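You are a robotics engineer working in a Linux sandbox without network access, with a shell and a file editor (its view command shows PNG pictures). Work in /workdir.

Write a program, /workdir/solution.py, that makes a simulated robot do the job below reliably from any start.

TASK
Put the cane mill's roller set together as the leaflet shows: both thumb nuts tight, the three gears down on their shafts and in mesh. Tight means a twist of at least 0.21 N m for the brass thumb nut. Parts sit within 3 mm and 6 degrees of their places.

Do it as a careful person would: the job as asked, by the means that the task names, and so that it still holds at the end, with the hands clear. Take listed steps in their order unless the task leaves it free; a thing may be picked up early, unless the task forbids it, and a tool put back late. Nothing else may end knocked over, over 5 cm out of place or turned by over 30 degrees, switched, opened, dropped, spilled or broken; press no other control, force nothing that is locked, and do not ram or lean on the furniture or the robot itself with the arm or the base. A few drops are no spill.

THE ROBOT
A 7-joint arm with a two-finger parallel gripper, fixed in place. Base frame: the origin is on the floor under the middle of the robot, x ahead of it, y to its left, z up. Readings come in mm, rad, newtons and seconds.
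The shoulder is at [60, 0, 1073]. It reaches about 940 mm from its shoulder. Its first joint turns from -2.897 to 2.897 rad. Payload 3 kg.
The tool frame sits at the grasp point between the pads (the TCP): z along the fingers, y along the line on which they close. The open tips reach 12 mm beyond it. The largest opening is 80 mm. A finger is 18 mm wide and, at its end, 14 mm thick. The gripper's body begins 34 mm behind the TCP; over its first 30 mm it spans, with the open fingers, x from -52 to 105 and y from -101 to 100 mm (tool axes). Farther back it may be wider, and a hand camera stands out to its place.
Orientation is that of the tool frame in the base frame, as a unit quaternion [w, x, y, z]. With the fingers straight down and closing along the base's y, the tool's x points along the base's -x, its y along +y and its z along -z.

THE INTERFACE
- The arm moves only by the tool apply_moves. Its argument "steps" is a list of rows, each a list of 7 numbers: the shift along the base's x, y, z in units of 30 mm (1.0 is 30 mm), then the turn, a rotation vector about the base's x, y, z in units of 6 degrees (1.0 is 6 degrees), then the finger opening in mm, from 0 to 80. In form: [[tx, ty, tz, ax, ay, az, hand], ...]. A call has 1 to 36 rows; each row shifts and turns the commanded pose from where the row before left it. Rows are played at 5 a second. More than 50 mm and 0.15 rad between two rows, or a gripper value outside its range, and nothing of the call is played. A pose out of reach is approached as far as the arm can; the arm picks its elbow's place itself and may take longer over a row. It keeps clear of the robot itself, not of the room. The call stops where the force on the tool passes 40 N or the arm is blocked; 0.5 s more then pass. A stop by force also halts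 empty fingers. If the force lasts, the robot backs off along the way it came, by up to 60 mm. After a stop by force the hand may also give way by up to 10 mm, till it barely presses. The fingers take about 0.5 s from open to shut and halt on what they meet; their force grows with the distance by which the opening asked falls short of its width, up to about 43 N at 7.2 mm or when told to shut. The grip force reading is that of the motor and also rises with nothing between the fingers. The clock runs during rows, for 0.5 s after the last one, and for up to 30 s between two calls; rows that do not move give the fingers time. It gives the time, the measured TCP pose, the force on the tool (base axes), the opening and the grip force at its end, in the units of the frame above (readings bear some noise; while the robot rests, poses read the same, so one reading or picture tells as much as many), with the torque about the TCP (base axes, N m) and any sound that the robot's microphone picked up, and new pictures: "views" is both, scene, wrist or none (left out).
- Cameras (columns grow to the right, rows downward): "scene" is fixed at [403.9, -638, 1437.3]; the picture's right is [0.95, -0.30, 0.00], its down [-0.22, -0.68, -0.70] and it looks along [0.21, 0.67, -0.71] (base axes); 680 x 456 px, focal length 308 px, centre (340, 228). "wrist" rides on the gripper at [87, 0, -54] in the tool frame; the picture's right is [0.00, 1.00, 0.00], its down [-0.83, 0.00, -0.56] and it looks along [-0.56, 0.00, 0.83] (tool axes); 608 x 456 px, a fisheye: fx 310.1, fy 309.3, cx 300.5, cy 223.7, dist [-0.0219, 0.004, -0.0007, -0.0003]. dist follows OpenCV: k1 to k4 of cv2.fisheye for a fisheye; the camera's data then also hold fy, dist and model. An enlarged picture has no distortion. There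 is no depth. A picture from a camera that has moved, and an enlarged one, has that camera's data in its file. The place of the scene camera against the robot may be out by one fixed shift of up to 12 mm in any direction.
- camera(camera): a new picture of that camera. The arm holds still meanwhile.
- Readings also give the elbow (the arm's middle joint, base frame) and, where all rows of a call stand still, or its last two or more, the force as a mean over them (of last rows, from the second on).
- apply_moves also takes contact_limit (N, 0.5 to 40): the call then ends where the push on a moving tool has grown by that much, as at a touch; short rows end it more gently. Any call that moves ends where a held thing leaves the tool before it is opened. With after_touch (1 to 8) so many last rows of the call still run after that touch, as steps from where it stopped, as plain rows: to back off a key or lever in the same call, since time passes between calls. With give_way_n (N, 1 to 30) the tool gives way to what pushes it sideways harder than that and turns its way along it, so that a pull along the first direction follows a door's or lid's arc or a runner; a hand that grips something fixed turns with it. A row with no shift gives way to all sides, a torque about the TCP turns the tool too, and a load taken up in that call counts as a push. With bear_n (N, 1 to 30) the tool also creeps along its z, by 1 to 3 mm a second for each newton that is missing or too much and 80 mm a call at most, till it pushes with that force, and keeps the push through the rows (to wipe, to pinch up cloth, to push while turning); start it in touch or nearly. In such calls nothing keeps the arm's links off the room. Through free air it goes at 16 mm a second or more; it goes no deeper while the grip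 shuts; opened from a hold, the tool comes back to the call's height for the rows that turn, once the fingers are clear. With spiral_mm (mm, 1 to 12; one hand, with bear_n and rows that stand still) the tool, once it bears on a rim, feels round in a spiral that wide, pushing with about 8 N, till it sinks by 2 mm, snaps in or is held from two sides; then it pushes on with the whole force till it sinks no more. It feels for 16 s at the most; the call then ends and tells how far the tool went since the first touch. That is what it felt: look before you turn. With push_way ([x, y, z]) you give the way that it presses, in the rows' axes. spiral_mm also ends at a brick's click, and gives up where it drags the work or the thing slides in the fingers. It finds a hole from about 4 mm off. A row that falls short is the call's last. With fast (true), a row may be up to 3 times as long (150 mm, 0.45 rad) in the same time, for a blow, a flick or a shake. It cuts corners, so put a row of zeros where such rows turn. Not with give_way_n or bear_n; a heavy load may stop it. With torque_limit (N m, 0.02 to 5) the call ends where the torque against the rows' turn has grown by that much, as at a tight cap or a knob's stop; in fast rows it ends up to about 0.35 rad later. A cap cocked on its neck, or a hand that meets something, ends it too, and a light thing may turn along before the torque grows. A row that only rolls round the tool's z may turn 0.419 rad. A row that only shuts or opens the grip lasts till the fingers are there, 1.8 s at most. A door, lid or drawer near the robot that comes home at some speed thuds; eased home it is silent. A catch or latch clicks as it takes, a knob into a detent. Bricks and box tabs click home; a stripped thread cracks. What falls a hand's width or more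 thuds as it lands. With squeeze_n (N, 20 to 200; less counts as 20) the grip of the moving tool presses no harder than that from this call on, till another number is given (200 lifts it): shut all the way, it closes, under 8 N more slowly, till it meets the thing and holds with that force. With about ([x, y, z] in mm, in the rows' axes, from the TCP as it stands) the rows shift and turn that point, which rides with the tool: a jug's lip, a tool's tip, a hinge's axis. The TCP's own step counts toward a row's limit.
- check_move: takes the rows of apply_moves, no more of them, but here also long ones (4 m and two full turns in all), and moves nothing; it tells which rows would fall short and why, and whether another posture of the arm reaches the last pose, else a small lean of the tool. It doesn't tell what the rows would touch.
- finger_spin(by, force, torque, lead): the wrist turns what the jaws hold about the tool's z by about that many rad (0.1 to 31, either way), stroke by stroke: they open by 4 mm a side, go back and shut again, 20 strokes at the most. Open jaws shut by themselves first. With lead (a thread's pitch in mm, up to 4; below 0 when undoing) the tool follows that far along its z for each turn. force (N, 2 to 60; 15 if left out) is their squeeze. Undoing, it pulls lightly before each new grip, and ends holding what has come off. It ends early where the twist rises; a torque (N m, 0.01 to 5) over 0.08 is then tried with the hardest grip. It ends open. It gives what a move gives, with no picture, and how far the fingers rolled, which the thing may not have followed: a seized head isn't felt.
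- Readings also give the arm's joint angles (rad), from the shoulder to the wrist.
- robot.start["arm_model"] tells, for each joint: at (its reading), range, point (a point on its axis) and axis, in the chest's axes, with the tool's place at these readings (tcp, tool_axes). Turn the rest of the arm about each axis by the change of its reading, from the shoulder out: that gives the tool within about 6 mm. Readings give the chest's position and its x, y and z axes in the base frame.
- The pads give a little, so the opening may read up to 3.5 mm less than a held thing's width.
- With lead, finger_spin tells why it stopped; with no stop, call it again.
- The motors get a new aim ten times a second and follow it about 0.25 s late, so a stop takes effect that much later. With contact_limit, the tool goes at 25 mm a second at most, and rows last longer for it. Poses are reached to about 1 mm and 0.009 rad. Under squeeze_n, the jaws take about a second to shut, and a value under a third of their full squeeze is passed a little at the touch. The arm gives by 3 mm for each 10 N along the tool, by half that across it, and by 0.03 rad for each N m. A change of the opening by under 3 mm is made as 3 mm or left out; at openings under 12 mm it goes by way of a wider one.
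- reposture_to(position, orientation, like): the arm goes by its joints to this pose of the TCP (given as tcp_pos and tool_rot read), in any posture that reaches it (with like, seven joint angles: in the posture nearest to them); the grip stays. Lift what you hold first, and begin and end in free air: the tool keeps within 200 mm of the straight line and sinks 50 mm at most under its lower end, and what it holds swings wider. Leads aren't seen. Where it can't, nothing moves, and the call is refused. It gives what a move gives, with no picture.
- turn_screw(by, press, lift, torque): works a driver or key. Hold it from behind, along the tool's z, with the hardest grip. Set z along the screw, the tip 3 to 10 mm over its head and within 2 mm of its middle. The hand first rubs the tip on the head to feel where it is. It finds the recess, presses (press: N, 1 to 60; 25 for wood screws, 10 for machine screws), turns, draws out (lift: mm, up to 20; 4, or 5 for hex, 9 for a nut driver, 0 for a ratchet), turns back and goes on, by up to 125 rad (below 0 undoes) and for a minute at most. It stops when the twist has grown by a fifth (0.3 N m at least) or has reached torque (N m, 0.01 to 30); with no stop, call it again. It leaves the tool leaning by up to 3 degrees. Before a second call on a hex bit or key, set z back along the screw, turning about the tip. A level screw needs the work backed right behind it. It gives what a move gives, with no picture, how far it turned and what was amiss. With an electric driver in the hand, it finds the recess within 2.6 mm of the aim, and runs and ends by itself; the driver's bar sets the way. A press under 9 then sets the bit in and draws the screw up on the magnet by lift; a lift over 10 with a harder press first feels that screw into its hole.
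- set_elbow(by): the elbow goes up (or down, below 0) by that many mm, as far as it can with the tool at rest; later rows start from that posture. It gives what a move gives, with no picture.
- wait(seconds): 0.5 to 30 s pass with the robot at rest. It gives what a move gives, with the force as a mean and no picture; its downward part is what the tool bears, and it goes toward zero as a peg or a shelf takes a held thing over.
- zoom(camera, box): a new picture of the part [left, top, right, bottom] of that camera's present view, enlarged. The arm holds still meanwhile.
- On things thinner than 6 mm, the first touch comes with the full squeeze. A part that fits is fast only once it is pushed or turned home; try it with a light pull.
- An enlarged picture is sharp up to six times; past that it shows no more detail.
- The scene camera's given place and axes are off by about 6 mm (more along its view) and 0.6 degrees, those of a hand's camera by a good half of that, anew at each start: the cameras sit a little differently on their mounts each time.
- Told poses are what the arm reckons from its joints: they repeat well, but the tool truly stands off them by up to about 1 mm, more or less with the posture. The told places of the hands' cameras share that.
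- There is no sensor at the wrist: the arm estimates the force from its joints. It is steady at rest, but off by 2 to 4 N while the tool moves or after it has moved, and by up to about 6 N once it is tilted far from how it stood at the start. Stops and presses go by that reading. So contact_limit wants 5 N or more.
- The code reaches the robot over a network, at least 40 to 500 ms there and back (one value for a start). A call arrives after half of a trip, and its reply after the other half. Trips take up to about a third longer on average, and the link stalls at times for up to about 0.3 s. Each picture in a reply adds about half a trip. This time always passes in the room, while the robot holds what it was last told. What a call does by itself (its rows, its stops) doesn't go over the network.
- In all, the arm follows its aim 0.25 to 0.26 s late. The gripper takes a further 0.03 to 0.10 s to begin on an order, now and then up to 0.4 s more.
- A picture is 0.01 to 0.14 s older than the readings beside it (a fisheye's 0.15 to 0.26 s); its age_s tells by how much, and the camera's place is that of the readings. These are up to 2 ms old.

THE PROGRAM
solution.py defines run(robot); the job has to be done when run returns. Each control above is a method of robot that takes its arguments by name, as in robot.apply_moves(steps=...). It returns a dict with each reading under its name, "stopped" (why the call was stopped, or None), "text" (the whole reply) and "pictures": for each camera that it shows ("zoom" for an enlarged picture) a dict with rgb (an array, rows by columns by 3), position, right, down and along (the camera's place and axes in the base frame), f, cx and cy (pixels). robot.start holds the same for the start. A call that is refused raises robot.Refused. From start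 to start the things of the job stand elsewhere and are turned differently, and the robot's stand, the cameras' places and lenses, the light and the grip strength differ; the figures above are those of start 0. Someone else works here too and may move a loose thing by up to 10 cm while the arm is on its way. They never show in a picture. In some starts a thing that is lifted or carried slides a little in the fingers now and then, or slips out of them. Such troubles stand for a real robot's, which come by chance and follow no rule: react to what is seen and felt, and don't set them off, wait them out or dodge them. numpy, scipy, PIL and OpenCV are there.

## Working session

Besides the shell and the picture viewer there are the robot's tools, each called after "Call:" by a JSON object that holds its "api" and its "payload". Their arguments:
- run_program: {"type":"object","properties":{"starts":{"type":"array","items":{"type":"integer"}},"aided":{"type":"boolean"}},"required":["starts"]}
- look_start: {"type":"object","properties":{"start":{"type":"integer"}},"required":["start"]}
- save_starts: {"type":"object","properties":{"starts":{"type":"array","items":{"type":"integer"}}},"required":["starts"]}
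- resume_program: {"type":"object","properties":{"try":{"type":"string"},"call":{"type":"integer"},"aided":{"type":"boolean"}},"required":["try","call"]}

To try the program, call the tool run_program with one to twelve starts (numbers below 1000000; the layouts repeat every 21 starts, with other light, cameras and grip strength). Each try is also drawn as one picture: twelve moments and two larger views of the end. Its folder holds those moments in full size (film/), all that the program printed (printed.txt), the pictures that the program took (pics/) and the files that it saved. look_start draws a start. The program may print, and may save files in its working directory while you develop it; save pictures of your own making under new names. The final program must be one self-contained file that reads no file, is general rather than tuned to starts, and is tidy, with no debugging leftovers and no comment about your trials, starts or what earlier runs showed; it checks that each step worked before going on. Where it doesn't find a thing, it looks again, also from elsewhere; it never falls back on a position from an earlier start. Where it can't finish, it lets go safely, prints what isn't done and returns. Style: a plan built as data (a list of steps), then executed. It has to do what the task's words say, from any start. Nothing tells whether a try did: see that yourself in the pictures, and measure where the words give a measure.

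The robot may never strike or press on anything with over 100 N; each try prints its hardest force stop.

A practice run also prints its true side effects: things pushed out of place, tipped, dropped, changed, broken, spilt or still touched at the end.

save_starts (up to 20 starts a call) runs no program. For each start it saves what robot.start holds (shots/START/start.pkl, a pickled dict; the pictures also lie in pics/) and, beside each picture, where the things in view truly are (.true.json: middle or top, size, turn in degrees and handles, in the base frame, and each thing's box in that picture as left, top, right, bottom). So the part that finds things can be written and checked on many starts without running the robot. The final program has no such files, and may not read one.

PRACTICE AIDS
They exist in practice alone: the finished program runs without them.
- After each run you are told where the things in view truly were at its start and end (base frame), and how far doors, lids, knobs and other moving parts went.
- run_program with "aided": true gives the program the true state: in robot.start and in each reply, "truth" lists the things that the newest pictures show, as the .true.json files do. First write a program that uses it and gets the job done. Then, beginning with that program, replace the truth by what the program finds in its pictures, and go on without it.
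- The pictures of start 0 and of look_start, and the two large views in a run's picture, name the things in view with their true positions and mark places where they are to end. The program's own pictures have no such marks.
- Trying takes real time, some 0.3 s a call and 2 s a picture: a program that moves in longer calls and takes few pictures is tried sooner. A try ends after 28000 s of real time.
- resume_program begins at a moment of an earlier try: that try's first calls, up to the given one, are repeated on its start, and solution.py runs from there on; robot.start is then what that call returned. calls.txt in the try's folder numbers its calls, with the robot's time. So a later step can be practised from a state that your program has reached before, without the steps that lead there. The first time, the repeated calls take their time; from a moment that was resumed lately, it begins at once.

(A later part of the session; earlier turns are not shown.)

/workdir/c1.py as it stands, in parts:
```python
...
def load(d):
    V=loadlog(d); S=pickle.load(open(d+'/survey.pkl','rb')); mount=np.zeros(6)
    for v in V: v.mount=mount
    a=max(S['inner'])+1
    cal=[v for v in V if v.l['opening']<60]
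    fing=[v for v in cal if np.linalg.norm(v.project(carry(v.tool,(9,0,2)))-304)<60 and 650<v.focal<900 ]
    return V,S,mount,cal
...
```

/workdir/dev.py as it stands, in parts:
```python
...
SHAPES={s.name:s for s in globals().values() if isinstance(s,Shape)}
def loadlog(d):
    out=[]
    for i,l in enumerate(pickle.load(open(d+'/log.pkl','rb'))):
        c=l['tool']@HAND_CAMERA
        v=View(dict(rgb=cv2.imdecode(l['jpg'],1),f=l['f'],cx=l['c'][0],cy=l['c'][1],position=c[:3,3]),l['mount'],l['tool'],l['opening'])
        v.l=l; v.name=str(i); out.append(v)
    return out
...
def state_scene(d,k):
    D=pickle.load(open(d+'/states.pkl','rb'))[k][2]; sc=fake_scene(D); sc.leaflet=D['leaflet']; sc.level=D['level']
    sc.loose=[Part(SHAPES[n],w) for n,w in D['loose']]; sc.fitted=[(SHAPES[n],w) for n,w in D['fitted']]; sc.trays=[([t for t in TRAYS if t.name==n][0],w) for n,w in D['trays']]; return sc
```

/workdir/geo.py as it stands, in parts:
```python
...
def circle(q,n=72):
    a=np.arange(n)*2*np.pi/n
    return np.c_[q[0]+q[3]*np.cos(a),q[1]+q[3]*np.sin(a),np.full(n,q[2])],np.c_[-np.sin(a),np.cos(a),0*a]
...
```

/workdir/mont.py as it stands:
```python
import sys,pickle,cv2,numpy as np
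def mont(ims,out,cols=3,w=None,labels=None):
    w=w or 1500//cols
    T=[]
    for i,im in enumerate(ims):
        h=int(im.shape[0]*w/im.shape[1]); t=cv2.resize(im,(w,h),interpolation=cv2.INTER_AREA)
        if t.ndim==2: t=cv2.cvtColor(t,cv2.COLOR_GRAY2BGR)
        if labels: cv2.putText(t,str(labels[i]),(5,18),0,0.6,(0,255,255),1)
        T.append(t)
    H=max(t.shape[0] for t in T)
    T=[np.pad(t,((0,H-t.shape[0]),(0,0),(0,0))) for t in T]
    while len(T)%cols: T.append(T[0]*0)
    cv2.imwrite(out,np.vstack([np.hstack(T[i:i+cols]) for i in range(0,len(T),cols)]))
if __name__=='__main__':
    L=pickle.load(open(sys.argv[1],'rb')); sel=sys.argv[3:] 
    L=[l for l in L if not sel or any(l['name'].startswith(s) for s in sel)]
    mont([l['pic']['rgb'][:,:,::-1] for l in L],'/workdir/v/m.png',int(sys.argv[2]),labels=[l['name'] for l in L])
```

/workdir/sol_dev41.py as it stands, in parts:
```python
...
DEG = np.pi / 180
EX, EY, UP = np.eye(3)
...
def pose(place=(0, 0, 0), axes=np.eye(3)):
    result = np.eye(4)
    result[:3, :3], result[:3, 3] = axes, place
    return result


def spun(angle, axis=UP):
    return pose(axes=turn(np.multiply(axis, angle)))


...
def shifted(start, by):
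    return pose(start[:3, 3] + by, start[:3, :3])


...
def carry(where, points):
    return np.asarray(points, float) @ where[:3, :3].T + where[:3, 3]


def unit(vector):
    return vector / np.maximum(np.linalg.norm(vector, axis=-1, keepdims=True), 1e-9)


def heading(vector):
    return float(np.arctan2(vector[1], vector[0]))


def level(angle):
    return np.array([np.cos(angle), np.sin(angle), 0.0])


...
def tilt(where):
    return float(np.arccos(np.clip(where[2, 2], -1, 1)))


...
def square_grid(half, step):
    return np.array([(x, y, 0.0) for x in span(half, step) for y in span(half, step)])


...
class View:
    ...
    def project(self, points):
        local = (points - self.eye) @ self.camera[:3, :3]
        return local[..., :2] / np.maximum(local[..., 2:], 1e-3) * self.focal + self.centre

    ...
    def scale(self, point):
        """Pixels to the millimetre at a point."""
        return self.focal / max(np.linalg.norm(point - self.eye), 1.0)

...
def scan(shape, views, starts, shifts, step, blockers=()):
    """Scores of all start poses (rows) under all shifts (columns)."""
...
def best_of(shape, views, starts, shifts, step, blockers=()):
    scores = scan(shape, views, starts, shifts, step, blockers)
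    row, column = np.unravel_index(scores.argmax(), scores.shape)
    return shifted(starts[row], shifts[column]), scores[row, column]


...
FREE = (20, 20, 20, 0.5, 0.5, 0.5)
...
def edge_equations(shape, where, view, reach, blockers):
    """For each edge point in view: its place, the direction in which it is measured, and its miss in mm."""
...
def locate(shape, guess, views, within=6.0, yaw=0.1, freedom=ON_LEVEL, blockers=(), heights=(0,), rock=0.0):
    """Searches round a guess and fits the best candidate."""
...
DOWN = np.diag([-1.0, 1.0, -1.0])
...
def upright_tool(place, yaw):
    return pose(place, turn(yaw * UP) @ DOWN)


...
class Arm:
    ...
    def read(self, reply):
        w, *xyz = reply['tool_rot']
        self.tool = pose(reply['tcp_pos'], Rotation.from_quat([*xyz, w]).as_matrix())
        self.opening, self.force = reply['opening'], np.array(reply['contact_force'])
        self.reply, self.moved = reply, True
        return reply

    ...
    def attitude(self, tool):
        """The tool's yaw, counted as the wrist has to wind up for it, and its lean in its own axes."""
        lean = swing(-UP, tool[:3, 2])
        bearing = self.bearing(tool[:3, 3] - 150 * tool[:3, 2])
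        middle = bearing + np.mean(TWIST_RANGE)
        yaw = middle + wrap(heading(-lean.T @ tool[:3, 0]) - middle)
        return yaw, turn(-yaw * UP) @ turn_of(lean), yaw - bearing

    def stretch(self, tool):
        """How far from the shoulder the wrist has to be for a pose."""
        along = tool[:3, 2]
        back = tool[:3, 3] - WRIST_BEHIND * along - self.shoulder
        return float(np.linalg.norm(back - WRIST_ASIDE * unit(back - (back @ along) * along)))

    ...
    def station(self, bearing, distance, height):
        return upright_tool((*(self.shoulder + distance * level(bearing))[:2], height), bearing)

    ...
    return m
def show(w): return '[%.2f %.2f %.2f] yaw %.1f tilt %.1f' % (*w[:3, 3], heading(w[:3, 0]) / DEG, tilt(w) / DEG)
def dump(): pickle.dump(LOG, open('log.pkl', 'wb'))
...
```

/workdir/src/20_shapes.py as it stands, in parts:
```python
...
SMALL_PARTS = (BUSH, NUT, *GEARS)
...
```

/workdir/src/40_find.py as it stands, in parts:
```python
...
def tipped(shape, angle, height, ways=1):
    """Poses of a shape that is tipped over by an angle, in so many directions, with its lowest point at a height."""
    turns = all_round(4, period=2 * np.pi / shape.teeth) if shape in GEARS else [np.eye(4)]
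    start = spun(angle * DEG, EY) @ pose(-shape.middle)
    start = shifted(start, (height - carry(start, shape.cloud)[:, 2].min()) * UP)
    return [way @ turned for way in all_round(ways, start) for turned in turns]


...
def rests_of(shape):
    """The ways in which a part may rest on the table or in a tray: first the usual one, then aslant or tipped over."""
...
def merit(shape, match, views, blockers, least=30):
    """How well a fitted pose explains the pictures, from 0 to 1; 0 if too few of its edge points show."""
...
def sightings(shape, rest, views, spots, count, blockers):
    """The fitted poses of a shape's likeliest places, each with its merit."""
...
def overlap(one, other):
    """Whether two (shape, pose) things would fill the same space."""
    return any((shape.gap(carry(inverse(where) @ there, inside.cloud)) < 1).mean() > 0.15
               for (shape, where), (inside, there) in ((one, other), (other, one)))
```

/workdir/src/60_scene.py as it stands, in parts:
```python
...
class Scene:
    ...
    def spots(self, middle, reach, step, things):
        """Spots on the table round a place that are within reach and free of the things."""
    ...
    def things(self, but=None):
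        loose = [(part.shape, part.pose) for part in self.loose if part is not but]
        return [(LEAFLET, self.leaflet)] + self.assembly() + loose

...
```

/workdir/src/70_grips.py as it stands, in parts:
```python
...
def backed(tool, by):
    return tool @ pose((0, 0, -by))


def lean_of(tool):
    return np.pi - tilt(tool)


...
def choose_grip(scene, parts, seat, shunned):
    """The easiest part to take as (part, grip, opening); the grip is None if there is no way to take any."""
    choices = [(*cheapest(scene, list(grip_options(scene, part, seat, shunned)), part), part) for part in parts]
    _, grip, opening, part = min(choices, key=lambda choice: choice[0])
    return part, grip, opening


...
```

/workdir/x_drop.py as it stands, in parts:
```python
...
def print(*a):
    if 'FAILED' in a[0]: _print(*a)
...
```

```bash
cd /workdir; export OMP_NUM_THREADS=1 OPENBLAS_NUM_THREADS=1; cat c13.py; python3 - <<'E'
import pickle
s=pickle.load(open('shots/0/start.pkl','rb'))
print(s['arm_model'])
E
sed -n 54,66p runs/044_start500/calls.txt | cut -c1-250; grep -c "fell short" runs/044_start*/log.txt runs/04[13]_start*/log.txt runs/039*/log.txt | grep -v ":0"
```

```text
from c7 import *
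for s in map(int,sys.argv[1:]):
    S=survey(s); views=S['inner']+S['outer']; t0=time.time(); sc=fake_scene(S); sc.find_corner(S['inner']); sc.find_leaflet(views); sc.take_stock(views,sc.frame[:3,3],680); t1=time.time(); sc.find_trays(views)
    lt=[t for t in S['truth'] if t['name']=='leaflet']
    tr=[(sh.name[:4],round(min(np.linalg.norm(w[:2,3]-t['centre'][:2]) for t in S['truth'] if t['name']==sh.name))) for sh,w in sc.trays]
    print(s,'missing',{k.name:sc.missing(k) for k in STOCK if sc.missing(k)},'bad',[(p.shape.name,round(err(S,p.shape,p.pose)),p.middle.round()) for p in sc.loose if err(S,p.shape,p.pose)>3.5],tr,'leaf',[round(np.linalg.norm(carry(sc.leaflet,(0,97,0))[:2]-t['centre'][:2])) for t in lt[:1]],'%.0f+%.0f'%(t1-t0,time.time()-t1),flush=True)
    pickle.dump(dict(loose=[(p.shape.name,p.pose) for p in sc.loose],trays=[(a.name,b) for a,b in sc.trays],leaflet=sc.leaflet,corner=sc.corner,wall=sc.wall,frame=sc.frame,shoulder=S['shoulder']),open('sc/%d.pkl'%s,'wb'))
import resource; print('rss MB',resource.getrusage(0).ru_maxrss//1024)
{'at': [0.69918, -0.14224, 0.00122, 2.39302, 0.00035, 0.89029, 0.69866], 'range': [[-2.86234, 2.86234], [-1.72788, 1.72788], [-2.86234, 2.86234], [0.10472, 3.03687], [-2.86234, 2.86234], [-0.57596, 3.12414], [-3.64774, 2.07694]], 'point': [[60.0, 0.0, 0.0], [60.0, 0.0, 0.0], [25.7, -28.8, 312.8], [88.1, 23.8, 324.5], [356.1, 249.7, 147.2], [356.1, 249.7, 147.2], [423.5, 306.4, 40.3]], 'axis': [[0.0, 0.0, 1.0], [-0.6436, 0.7653, 0.0], [-0.1085, -0.0913, 0.9899], [-0.6446, 0.7646, -0.0002], [0.5946, 0.5011, -0.6288], [-0.6443, 0.7647, 0.0002], [0.0004, 0.0005, -1.0]], 'slides': [False, False, False, False, False, False, False], 'tcp': [423.5, 306.5, -59.7], 'tool_axes': [[-1.0, -0.0016, -0.0004], [-0.0016, 1.0, 0.0005], [0.0004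, 0.0005, -1.0]]}
54 105.5 s apply_moves
55 106.4 s apply_moves
56 107.5 s apply_moves
57 109.2 s wait
58 111.8 s apply_moves
59 118.3 s apply_moves
60 119.5 s wait
61 119.7 s zoom
62 121.4 s apply_moves
63 122.6 s wait
64 122.8 s zoom
65 125.2 s apply_moves
66 126.8 s apply_moves
runs/044_start500/log.txt:50
runs/044_start502/log.txt:2
runs/044_start503/log.txt:62
runs/044_start506/log.txt:8
runs/044_start507/log.txt:12
runs/044_start509/log.txt:12
runs/044_start510/log.txt:1
runs/044_start511/log.txt:2
runs/044_start514/log.txt:4
runs/041_start315/log.txt:1
```

```bash
cd /workdir; export OMP_NUM_THREADS=1 OPENBLAS_NUM_THREADS=1; cat > ik.py <<'E'
from dev import *
def joints(sh,tool):
    "plain-posture wrist angles (q5,q6,q7 deg) and elbow"
    z=tool[:3,2]; p7=tool[:3,3]-207*z-sh; f=unit(p7)
    a,b=np.hypot(316,82.5),np.hypot(384,82.5)
    for _ in range(8):
        aside=unit(f-(f@z)*z); w=p7-88*aside; d=min(np.linalg.norm(w),a+b-1e-3); h=level(heading(w)); n=np.cross(UP,h)
        el=np.arctan2(w[2],w@h); beta=np.arccos((b*b+d*d-a*a)/(2*b*d))
        e=el-beta-np.arctan2(82.5,384); f=np.cos(e)*h+np.sin(e)*UP
    ax6=unit(np.cross(f,z))
    q5=np.arctan2(np.cross(n,ax6)@f,n@ax6); q6=np.arccos(f@z)
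    x=-tool[:3,0]; q7=np.arctan2(np.cross(aside,x)@z,aside@x)
    return np.array([q5,q6,q7])/DEG
E
python3 - <<'E'
from ik import *
import pickle
s=pickle.load(open('shots/0/start.pkl','rb'))
sh=np.array([60,0,1073.]); print(joints(sh,pose(s['tcp_pos'],DOWN))*DEG, s['joint angles'])
sc=state_scene('runs/044_start500',0); sc.arm.tool=sc.arm.aim=sc.arm.station(0,500,950)
_go=grip_options
import dev
def go2(scene, part, seat, shunned):
    for cost, tool, w, g in _go(scene, part, seat, shunned):
        yield 0.3 * abs(np.arcsin(g.tool[2, 0]) / DEG - 40), tool, w, g
dev.grip_options=go2
for shape in SMALL_PARTS:
    p,g,op=dev.choose_grip(sc,[p for p in sc.loose if p.shape is shape],sc.frame,[])
    t=p.pose@g.tool; print(shape.name,p.middle,'lean',lean_of(t)/DEG,'tw',sc.arm.attitude(t)[2]/DEG,sc.arm.stretch(t),joints(sh,t),joints(sh,backed(t,55)))
for r in (400,480,560,640,720):
    print(r,[joints(sh,upright_tool((60+r,0,760),0)@spun(a*DEG,EY))[1].round() for a in (-50,-35,-20,0,20,45)])
print(np.array([-3.648,2.077])/DEG, joints(sh,upright_tool((600,0,760),1.0)))
E
for s in 500 503; do grep -n "reposture\|short" runs/044_start$s/log.txt | head -8 | cut -c1-150; done
```

```text
[0.   0.89 0.7 ] [0.7, -0.143, 0.002, 2.393, 0.0, 0.89, 0.698]
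bush [ 724.95 -159.66  750.94] lean 39.997514457640875 tw 85.25217549065569 617.2560653307564 [-49.82  56.96 -50.95] [-46.75  60.87 -52.08]
thumb nut [582.32 387.03 752.49] lean 40.00307667525095 tw -23.109087050537045 709.7008257266731 [14.   99.22 19.32] [ 14.   110.96  21.14]
large gear [ 610.18 -261.47  755.17] lean 40.00436428484636 tw 15.924896995095178 675.2767604763252 [ -9.65  91.3  -11.9 ] [ -9.32 102.97 -13.09]
small gear [ 599.63 -348.74  754.71] lean 40.00327021560187 tw 17.151345862163062 707.3951423881676 [-10.45 100.03 -14.33] [-10.53 112.91 -15.88]
400 [np.float64(46.0), np.float64(23.0), np.float64(1.0), np.float64(6.0), np.float64(36.0), np.float64(70.0)]
480 [np.float64(38.0), np.float64(15.0), np.float64(7.0), np.float64(15.0), np.float64(44.0), np.float64(79.0)]
560 [np.float64(29.0), np.float64(6.0), np.float64(16.0), np.float64(23.0), np.float64(53.0), np.float64(91.0)]
640 [np.float64(20.0), np.float64(4.0), np.float64(1.0), np.float64(32.0), np.float64(64.0), np.float64(115.0)]
720 [np.float64(9.0), np.float64(18.0), np.float64(11.0), np.float64(44.0), np.float64(84.0), np.float64(115.0)]
[-209.02  119.  ] [  0.    20.86 -57.3 ]
2:t105 EXTRA ['out of reach, approached as far as the arm can: row 8 (row 8: the arm is stretched; short by 9.0 mm and 0.035 rad)'] ['stopped', 'text'
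3:t106 EXTRA ['out of reach, approached as far as the arm can: row 1 (row 1: the arm is stretched; short by 17.0 mm and 0.052 rad)'] ['stopped', 'text
4:t107 EXTRA ['out of reach, approached as far as the arm can: row 1 (row 1: the arm is stretched; short by 16.0 mm and 0.052 rad)'] ['stopped', 'text
5:t107 v18 approach TROUBLE the arm fell short of a pose m0.27,0.18
6:toss trouble the arm fell short of a pose
16:t145 v21 reposture [0.033, -0.276, -0.002, 2.192, -0.003, 1.227, 0.003](0.24469326588666915, 0.004799622460494028)
24:t178 EXTRA ['out of reach, approached as far as the arm can: row 14 (row 14: the arm is stretched; short by 4.0 mm and 0.07 rad)'] ['stopped', 'tex
25:t179 EXTRA ['out of reach, approached as far as the arm can: row 1 (row 1: the arm is stretched; short by 4.0 mm and 0.07 rad)'] ['stopped', 'text'
11:t126 v21 reposture [2.299, 0.829, -1.792, 2.339, 0.262, 0.375, 0.764](135.39138168732444, 1.2965980956156329)
60:t824 EXTRA ['out of reach, approached as far as the arm can: row 6 (row 6: joint 5, 6 at its end (1 is at the shoulder); short by 6.0 mm and 0.07 r
61:t825 EXTRA ['out of reach, approached as far as the arm can: row 1 (row 1: joint 5, 6 at its end (1 is at the shoulder); short by 9.0 mm and 0.105 
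62:t826 EXTRA ['out of reach, approached as far as the arm can: row 1 (row 1: joint 5, 6 at its end (1 is at the shoulder); short by 9.0 mm and 0.105 
63:t826 v148 search TROUBLE the arm fell short of a pose m
64:   attempt failed: the arm fell short of a pose
65:t829 EXTRA ['out of reach, approached as far as the arm can: row 2 (row 2: joint 5, 6 at its end (1 is at the shoulder); short by 11.0 mm and 0.017
68:t829 EXTRA ['out of reach, approached as far as the arm can: row 1 (row 1: joint 5, 6 at its end (1 is at the shoulder); short by 2.0 mm and 0.105 
```

```bash
cd /workdir; export OMP_NUM_THREADS=1 OPENBLAS_NUM_THREADS=1; cat > c46.py <<'E'
"offline: first search after each odd toss; prints the best true and best false candidate per rest"
from dev import *
import re,ast,time,dev
def cases(d):
    L=open(d+'/log.txt').read().split('\n'); out=[]
    for i,l in enumerate(L):
        m=re.match(r't(\d+) TOSS (.*?) \[(.*?)\] yaw.* -> (.*)',l)
        if not m: continue
        T=ast.literal_eval(m[4])
        if len(T)==1 and T[0][1]<3: continue
        r=next((x for x in L[i:] if x.startswith('RESULT')),None)
        if r and len(T)==1: out.append((int(m[1]),SHAPES[m[2]],np.array(m[3].split(),float),np.array(T[0][0],float),T[0][1],int(r.split()[-1])))
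    return out
if __name__=='__main__':
  for s in sys.argv[1:]:
    d='runs/044_start'+s; V=loadlog(d)
    for t,sh,near,c,tl,k in cases(d):
        sc=state_scene(d,k); views=[v for v in V if v.l['clock']>t+1][:3]; things=sc.things(); out=[]; t0=time.process_time()
        for rest in rests_of(sh):
            F=sightings(sh,rest,views,sc.spots(near,200,rest.step,things),10 if rest.rock else 4,things)
            F=[f for f in F if not any(overlap(f[1:],th) for th in things)]
            good=[f for f in F if np.linalg.norm(carry(f[2],sh.middle)-c)<5 and abs(tilt(f[2])/DEG-tl)<12]
            bad=[f for f in F if not any(f is g for g in good)]
            b=max(bad,key=lambda f:f[0],default=None)
            out.append('%s/%s'%('%.2f'%max(f[0] for f in good) if good else '-','%.2f%s'%(b[0],'*' if np.linalg.norm(carry(b[2],sh.middle)-c)<20 else '') if b and b[0]>0.2 else '-'))
        print(s,t,sh.name,'tilt',tl,'z%.0f'%c[2],'d%.0f'%np.linalg.norm((c-near)[:2]),' '.join('%-11s'%o for o in out),'%.0fs'%(time.process_time()-t0),flush=True)
E
(python3 c46.py 501 502 503 506 507 > /tmp/a.txt & python3 c46.py 509 510 511 514 > /tmp/b.txt; wait); cat /tmp/a.txt /tmp/b.txt
```

```text
501 119 bush tilt 90 z759 d68 -/0.30*     -/0.28*     -/-         -0.54/-     5s
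501 354 small gear tilt 90 z768 d82 -/-         -/-         -/-         -/-         13s
501 627 large gear tilt 90 z776 d10 -/0.54      -/-         -/-         -/-         14s
501 946 thumb nut tilt 175 z764 d37 -/0.58*     -/0.43*     -0.28/0.31  -/0.40      4s
502 376 thumb nut tilt 90 z755 d7 -/0.37*     -/0.35*     -/-         -0.53/-     1s
502 779 large gear tilt 180 z751 d53 -/0.34*     0.55/-      -/-         -/-         15s
503 172 large gear tilt 90 z776 d10 -/-         -/-         -/-         -/0.34      15s
503 822 thumb nut tilt 180 z749 d31 -/-         -/-         -/-         -/-         0s
506 124 small gear tilt 180 z755 d68 -/0.27*     0.49/-      0.38/-      -/-         11s
506 313 bush tilt 180 z747 d32 -/0.68*     0.69/-      -/-         -/-         3s
506 677 large gear tilt 90 z776 d29 -/0.50      -/-         -/-         -/-         14s
506 1045 small gear tilt 180 z751 d58 -/0.33*     0.59/-      0.47/0.22*  -/-         11s
507 127 small gear tilt 180 z755 d47 -/0.31*     0.53/-      0.42/0.26*  -/-         12s
507 333 bush tilt 158 z757 d34 -/0.58*     -/0.55*     0.52/0.50*  -/0.49*     4s
507 708 large gear tilt 180 z751 d45 -/0.29*     0.48/-      -/-         -/-         16s
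507 1013 large gear tilt 90 z772 d48 -/-         -/-         -/-         -/-         17s
509 169 small gear tilt 28 z765 d81 -/0.47      -/-         0.44/-      -/-         10s
509 373 large gear tilt 180 z755 d50 -/0.47      0.68/-      0.57/-      -/-         14s
509 789 small gear tilt 180 z755 d40 -/0.50      0.66/-      0.55/-      -/-         10s
509 1024 bush tilt 90 z760 d8 -/0.35*     -/0.25*     -/0.28*     0.45/-      3s
510 142 thumb nut tilt 90 z758 d124 -/0.26*     -/0.26*     -/-         -/-         2s
510 588 small gear tilt 90 z768 d64 -/0.42      -/-         -/-         -/0.29      10s
510 1032 bush tilt 90 z759 d34 -/0.24*     -/0.22*     -/-         0.41/-      2s
511 176 thumb nut tilt 180 z753 d61 -/0.57*     0.65/-      -/-         -/0.46*     2s
514 129 bush tilt 11 z753 d11 0.65/-      -/0.44*     0.50/0.48*  0.53/-      4s
514 568 thumb nut tilt 90 z759 d9 -/0.45*     -/0.33*     -/-         -/0.31*     1s
```

```bash
cd /workdir; export OMP_NUM_THREADS=1 OPENBLAS_NUM_THREADS=1; cat > c47.py <<'E'
from c46 import *
def crop(v,p,half,items,n=230):
    u=v.project(p); s=n/(2*v.scale(p)*half)
    M=np.array([[s,0,n/2-u[0]*s],[0,s,n/2-u[1]*s]])
    im=cv2.warpAffine((np.sqrt(v.rgb[:,:,::-1]/255.)*255).astype(np.uint8),M,(n,n),flags=cv2.INTER_CUBIC)
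    for sh,w in items:
        E=edge_equations(sh,w,v,0.6,())
        if E is None: continue
        for P,miss in zip(E[0],E[2]):
            q=M@np.r_[v.project(P),1]; cv2.circle(im,(int(q[0]*8),int(q[1]*8)),9,(0,255,0) if abs(miss)<max(.45,E[3]) else (0,0,255),-1,cv2.LINE_AA,3)
    return im
if __name__=='__main__':
  ims=[];lab=[]
  for a in sys.argv[1:]:
    s,tt=a.split(':'); d='runs/044_start'+s; V=loadlog(d)
    for t,sh,near,c,tl,k in cases(d):
        if t!=int(tt): continue
        sc=state_scene(d,k); views=[v for v in V if v.l['clock']>t+1][:3]
        P=[shifted(w,c-carry(w,sh.middle)) for w in tipped(sh,tl,0,36)]
        g,sco=best_of(sh,views,P,square_grid(2,1),1.5); m=locate(sh,g,views,3,np.pi,FREE,rock=5*DEG)
        print(a,sh.name,show(m.pose),'%.2f %.2f'%(sco,merit(sh,m,views,())),carry(m.pose,sh.middle)-c,[round(float(unit(v.eye-c)@m.pose[:3,2]),2) for v in views],'coarse %.2f'%scan(sh,views,[m.pose],np.zeros((1,3)),2.5)[0,0],'foot %.1f'%(carry(m.pose,sh.cloud)[:,2].min()-sc.level))
        for v in views: ims.append(crop(v,c,sh.size+10,[(sh,m.pose)])); lab.append(a)
  mont(ims,'v/m.png',6,230,lab)
E
python3 c47.py 501:119 501:354 501:627 502:376 503:822 507:1013 510:142 514:568
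```

```text
501:119 bush [466.09 252.24 760.15] yaw 43.8 tilt 90.6 0.38 0.48 [ 1.35 -0.63  0.85] [0.18, -0.01, 0.1] coarse 0.39 foot 3.8
501:354 small gear [612.19 343.47 768.54] yaw -1.4 tilt 90.9 0.24 0.43 [0.08 0.26 0.38] [-0.03, 0.2, -0.31] coarse 0.26 foot 3.2
501:627 large gear [596.43 250.01 775.62] yaw 68.6 tilt 90.3 0.31 0.48 [ 0.22  0.23 -0.43] [0.21, 0.31, -0.12] coarse 0.35 foot 3.1
502:376 thumb nut [604.93 59.07 752.34] yaw 7.2 tilt 92.1 0.42 0.48 [ 1.49  0.06 -2.97] [0.26, 0.15, 0.1] coarse 0.43 foot -2.5
503:822 thumb nut [319.26 428.26 751.44] yaw 179.8 tilt 172.9 0.00 0.00 [-8. -8. -6.] [] coarse 0.00 foot -6.0
507:1013 large gear [473.87 362.05 766.01] yaw -14.2 tilt 94.8 0.27 0.35 [ 1.31  0.64 -6.89] [0.23, 0.09, 0.09] coarse 0.30 foot -6.2
510:142 thumb nut [180.66 562.08 755.33] yaw 84.8 tilt 90.6 0.38 0.41 [-2.53  0.87 -2.77] [0.08, 0.0, -0.12] coarse 0.37 foot 0.7
514:568 thumb nut [-15.47 664.93 759.78] yaw 51.2 tilt 91.5 0.39 0.44 [0.56 0.04 0.55] [0.2, 0.28, -0.12] coarse 0.40 foot 4.6
```

View /workdir/v/m.png

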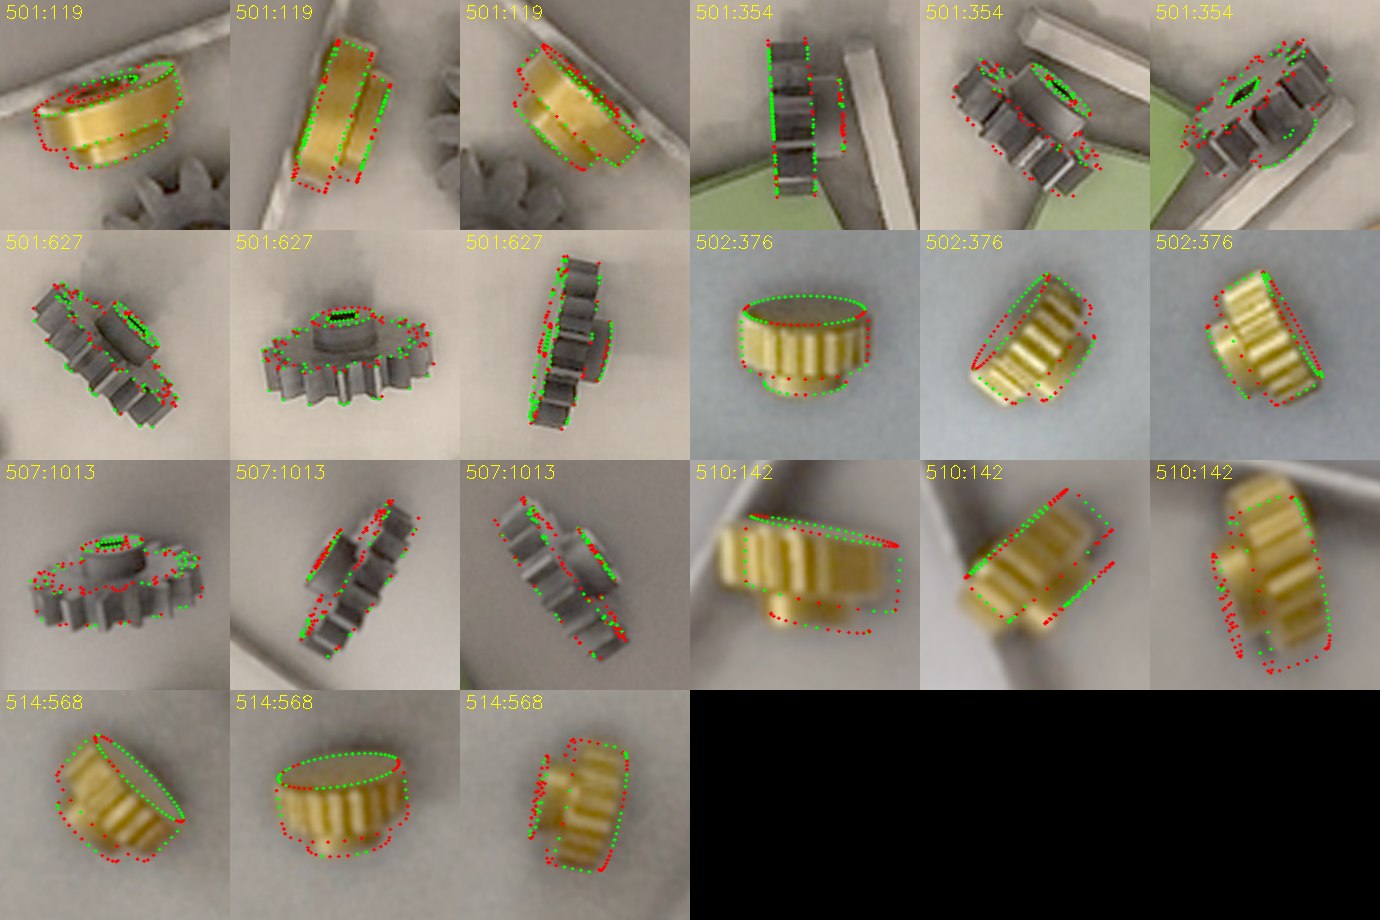

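```bash
cd /workdir; show(){ awk -v a="$2" '$0 ~ "^"a" TOSS"{p=1} p{print} p&&/^RESULT/{exit}' runs/044_start$1/log.txt | grep -v " play {'[cs]\|EXTRA\| lower \|recover $\|set_down $\|attempt failed\|reposture" | sed "s/\.0\b//g; s/ yaw [-0-9.]*//g; s/ m[-0-9.,]*$//; s/\(search.*missing .\) \[.*'\(\[[^']*\)'\]/\1 \2/" | cut -c1-140 | head -$3; echo; }; show 502 t779 22; show 506 t313 22; show 509 t373 24; show 509 t789 20; show 507 t127 12; show 511 t176 12; show 514 t129 14; show 506 t1045 24
```

```text
t779 TOSS large gear [562.33 79.00 812.74] tilt 91.9 -> [([523, 43, 751], 180)]
t793 v134 search large gear missing 0 [523.53 43.43 761.86] tilt 180
t814 v138 sight large gear [523.44 43.12 762.12] tilt 180
t824 v139 sight large gear [523.42 43.09 762.09] tilt 180
t824 v139 approach lean52 tw-53 d503 lasting False op79
t832 v139 play {} [524.5  41.6 794.6] F[ 3.1  0.9 -3.5] op18 g0  stopped in row 3: the held thing left the tool; the commanded pose is now t
t856 v142 search large gear missing 0 [532.39 39.69 761.32] tilt 180
t876 v146 sight large gear [532.43 39.61 761.41] tilt 180
t885 v147 sight large gear [532.33 39.62 761.55] tilt 180
t885 v147 approach lean52 tw146 d339 lasting False op79
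t895 v148 measure [-0.67 -0.03  2.26] slant 128.6 moved 0.73
   goal tilt 93 lift 0 lean 36
t908 v149 measure [-0.64 -0.02  2.3 ] slant 128.6 moved 0.05
t913 v149 let_go truth [([583, -175, 776], 90)]
t1000 v166 search large gear missing 0 [854.76 90.05 767.46] tilt 41.7
t1000 v166 sight TROUBLE the large gear was not where it had been
t1228 v208 search large gear missing 1 []
t1228 v208 sight TROUBLE the large gear was not where it had been
RESULT large gear FAILED [([583, -175, 776], 90)] state 3

t313 TOSS bush [504.60 398.24 814.32] tilt 92.1 -> [([501, 366, 747], 180)]
t327 v49 search bush missing 0 [499.87 366.64 741.32] tilt 0
t330 v50 sight bush [501.41 366.81 754.27] tilt 180
t350 v54 sight bush [501.07 366.62 755.02] tilt 180
t354 v55 sight bush [501.08 366.62 755.04] tilt 180
t354 v55 approach lean44 tw-8 d663 lasting False op46
t361 v56 measure [-0.83 -0.17  4.37] slant 135.9 moved 0.97
   goal tilt 102 lift 12 lean 34
t373 v57 measure [-0.9   0.08  4.28] slant 135.9 moved 0.28
t378 v57 let_go truth [([510, 351, 755], 90)]
t445 v74 search bush missing 0 [506.20 344.66 755.67] tilt 91.3
t445 v74 sight TROUBLE the bush was not where it had been
t612 v116 search bush missing 1 [642.57 327.25 743.88] tilt 0
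t612 v116 sight TROUBLE the bush was not where it had been
RESULT bush FAILED [([510, 351, 755], 90)] state 2

t373 TOSS large gear [642.07 -162.89 816.83] tilt 92.1 -> [([616, -205, 755], 180)]
t388 v52 search large gear missing 0 [754.09 -166.67 740.81] tilt 0
t407 v55 search large gear missing 0 [754.04 -238.81 740.38] tilt 0
t407 v55 approach TROUBLE there is no way to take the large gear
t430 v58 search large gear missing 0 [615.46 -204.04 765.49] tilt 180
t430 v58 approach TROUBLE there is no way to take the large gear
t456 v62 sight large gear [615.75 -204.29 765.82] tilt 180
t466 v63 sight large gear [615.75 -204.32 765.77] tilt 180
t466 v63 approach lean48 tw46 d634 lasting False op79
t478 v64 measure [-0.37 -0.01  3.5 ] slant 132 moved 1.09
   goal tilt 93 lift 12 lean 39
t487 v65 measure [-0.3  -0.02  3.58] slant 132 moved 0.11
t494 v65 let_go truth [([601, -423, 772], 90)]
t512 v68 approach TROUBLE the arm fell short of a pose
t534 v71 approach TROUBLE the arm fell short of a pose
RESULT large gear FAILED [([601, -423, 772], 90)] state 2

t789 TOSS small gear [573.33 -154.61 816.44] tilt 92 -> [([583, -116, 755], 180)]
t803 v121 search small gear missing 0 [582.09 -114.93 765.74] tilt 180
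t829 v125 sight small gear [582.10 -115.19 766.15] tilt 180
t839 v126 sight small gear [582.05 -115.13 766.16] tilt 180
t839 v126 approach lean52 tw166 d395 lasting False op64
t850 v127 measure [-0.42  0.04  3.25] slant 128.2 moved 0.31
   goal tilt 93 lift 6 lean 35
t864 v128 measure [-0.47  0.06  3.19] slant 128.2 moved 0.08
t870 v128 let_go truth [([603, -284, 769], 90)]
t889 v131 approach TROUBLE the arm fell short of a pose
t911 v134 approach TROUBLE the arm fell short of a pose
t933 v137 approach TROUBLE the arm fell short of a pose
t955 v140 approach TROUBLE the arm fell short of a pose
RESULT small gear FAILED [([603, -284, 769], 90)] state 3

t127 TOSS small gear [525.28 242.29 817.90] tilt 92 -> [([488, 214, 755], 180)]
t139 v25 search small gear missing 0 [487.19 214.09 764.62] tilt 180
t160 v28 approach TROUBLE the arm fell short of a pose
t192 v32 sight small gear [487.42 214.02 765.35] tilt 180
t202 v32 approach TROUBLE the arm fell short of a pose
t236 v35 approach TROUBLE the arm fell short of a pose
t267 v38 approach TROUBLE the arm fell short of a pose
RESULT small gear FAILED [([488, 214, 755], 180)] state 1

t176 TOSS thumb nut [625.55 -153.68 871.80] tilt 92.1 -> [([656, -206, 753], 180)]
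t187 v27 search thumb nut missing 0 [656.38 -205.09 739.66] tilt 0
t204 v30 search thumb nut missing 0 [656.44 -205.52 739.95] tilt 0
t204 v30 approach TROUBLE there is no way to take the thumb nut
t224 v33 search thumb nut missing 0 [656.51 -205.56 739.82] tilt 0
t224 v33 approach TROUBLE there is no way to take the thumb nut
t361 v71 search thumb nut missing 1 [702.33 -53.22 741.39] tilt 0
t361 v71 approach TROUBLE there is no way to take the thumb nut
RESULT thumb nut FAILED [([656, -206, 753], 180)] state 1

t129 TOSS bush [565.42 117.78 817.53] tilt 91.9 -> [([576, 118, 753], 11)]
t142 v24 search bush missing 0 [576.83 118.15 745.29] tilt 0
t160 v27 search bush missing 0 [576.85 118.16 745.50] tilt 0
t160 v27 approach TROUBLE there is no way to take the bush
t186 v30 search bush missing 0 [576.82 118.11 744.21] tilt 0
t186 v30 approach TROUBLE there is no way to take the bush
t334 v68 search bush missing 1 [535.37 245.07 741.12] tilt 0
t334 v68 approach TROUBLE there is no way to take the bush
RESULT bush FAILED [([576, 118, 753], 11)] state 1

t1045 TOSS small gear [375.16 300.32 814.62] tilt 92.1 -> [([433, 296, 751], 180)]
t1058 v174 search small gear missing 0 [432.71 296.28 761.40] tilt 180
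t1092 v178 sight small gear [432.68 296.18 762.45] tilt 180
t1100 v179 sight small gear [432.68 296.18 762.40] tilt 180
t1100 v179 approach lean48 tw22 d567 lasting False op64
t1108 v180 measure [-0.1   0.    2.91] slant 132.4 moved 0.16
   goal tilt 93 lift 18 lean 39
t1120 v181 measure [-0.14 -0.01  2.87] slant 132.4 moved 0.05
t1125 v181 let_go truth [([444, 340, 751], 180)]
t1160 v188 search small gear missing 0 [443.20 340.81 761.51] tilt 180
t1160 v188 sight TROUBLE the small gear was not where it had been
t1203 v192 sight small gear [443.37 340.54 762.05] tilt 180
t1210 v193 sight small gear [443.36 340.52 762.07] tilt 180
t1210 v193 approach lean48 tw7 d617 lasting False op64
t1219 v194 measure [1.03 0.02 2.24] slant 132 moved 1.40
   goal tilt 93 lift 18 lean 39
t1229 v195 measure [ 0.92 -0.01  2.1 ] slant 132 moved 0.18
t1234 v195 let_go truth [([470, 362, 751], 180)]
t1250 v199 sight small gear [469.83 362.75 762.17] tilt 179.8
t1259 v200 sight small gear [469.87 362.77 762.08] tilt 180
t1268 v201 sight small gear [469.84 362.78 762.08] tilt 180
t1268 v201 approach lean48 tw17 d643 lasting False op64
t1296 v205 sight small gear [469.76 362.69 762.38] tilt 180
t1304 v206 sight small gear [469.82 362.65 762.29] tilt 180
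```

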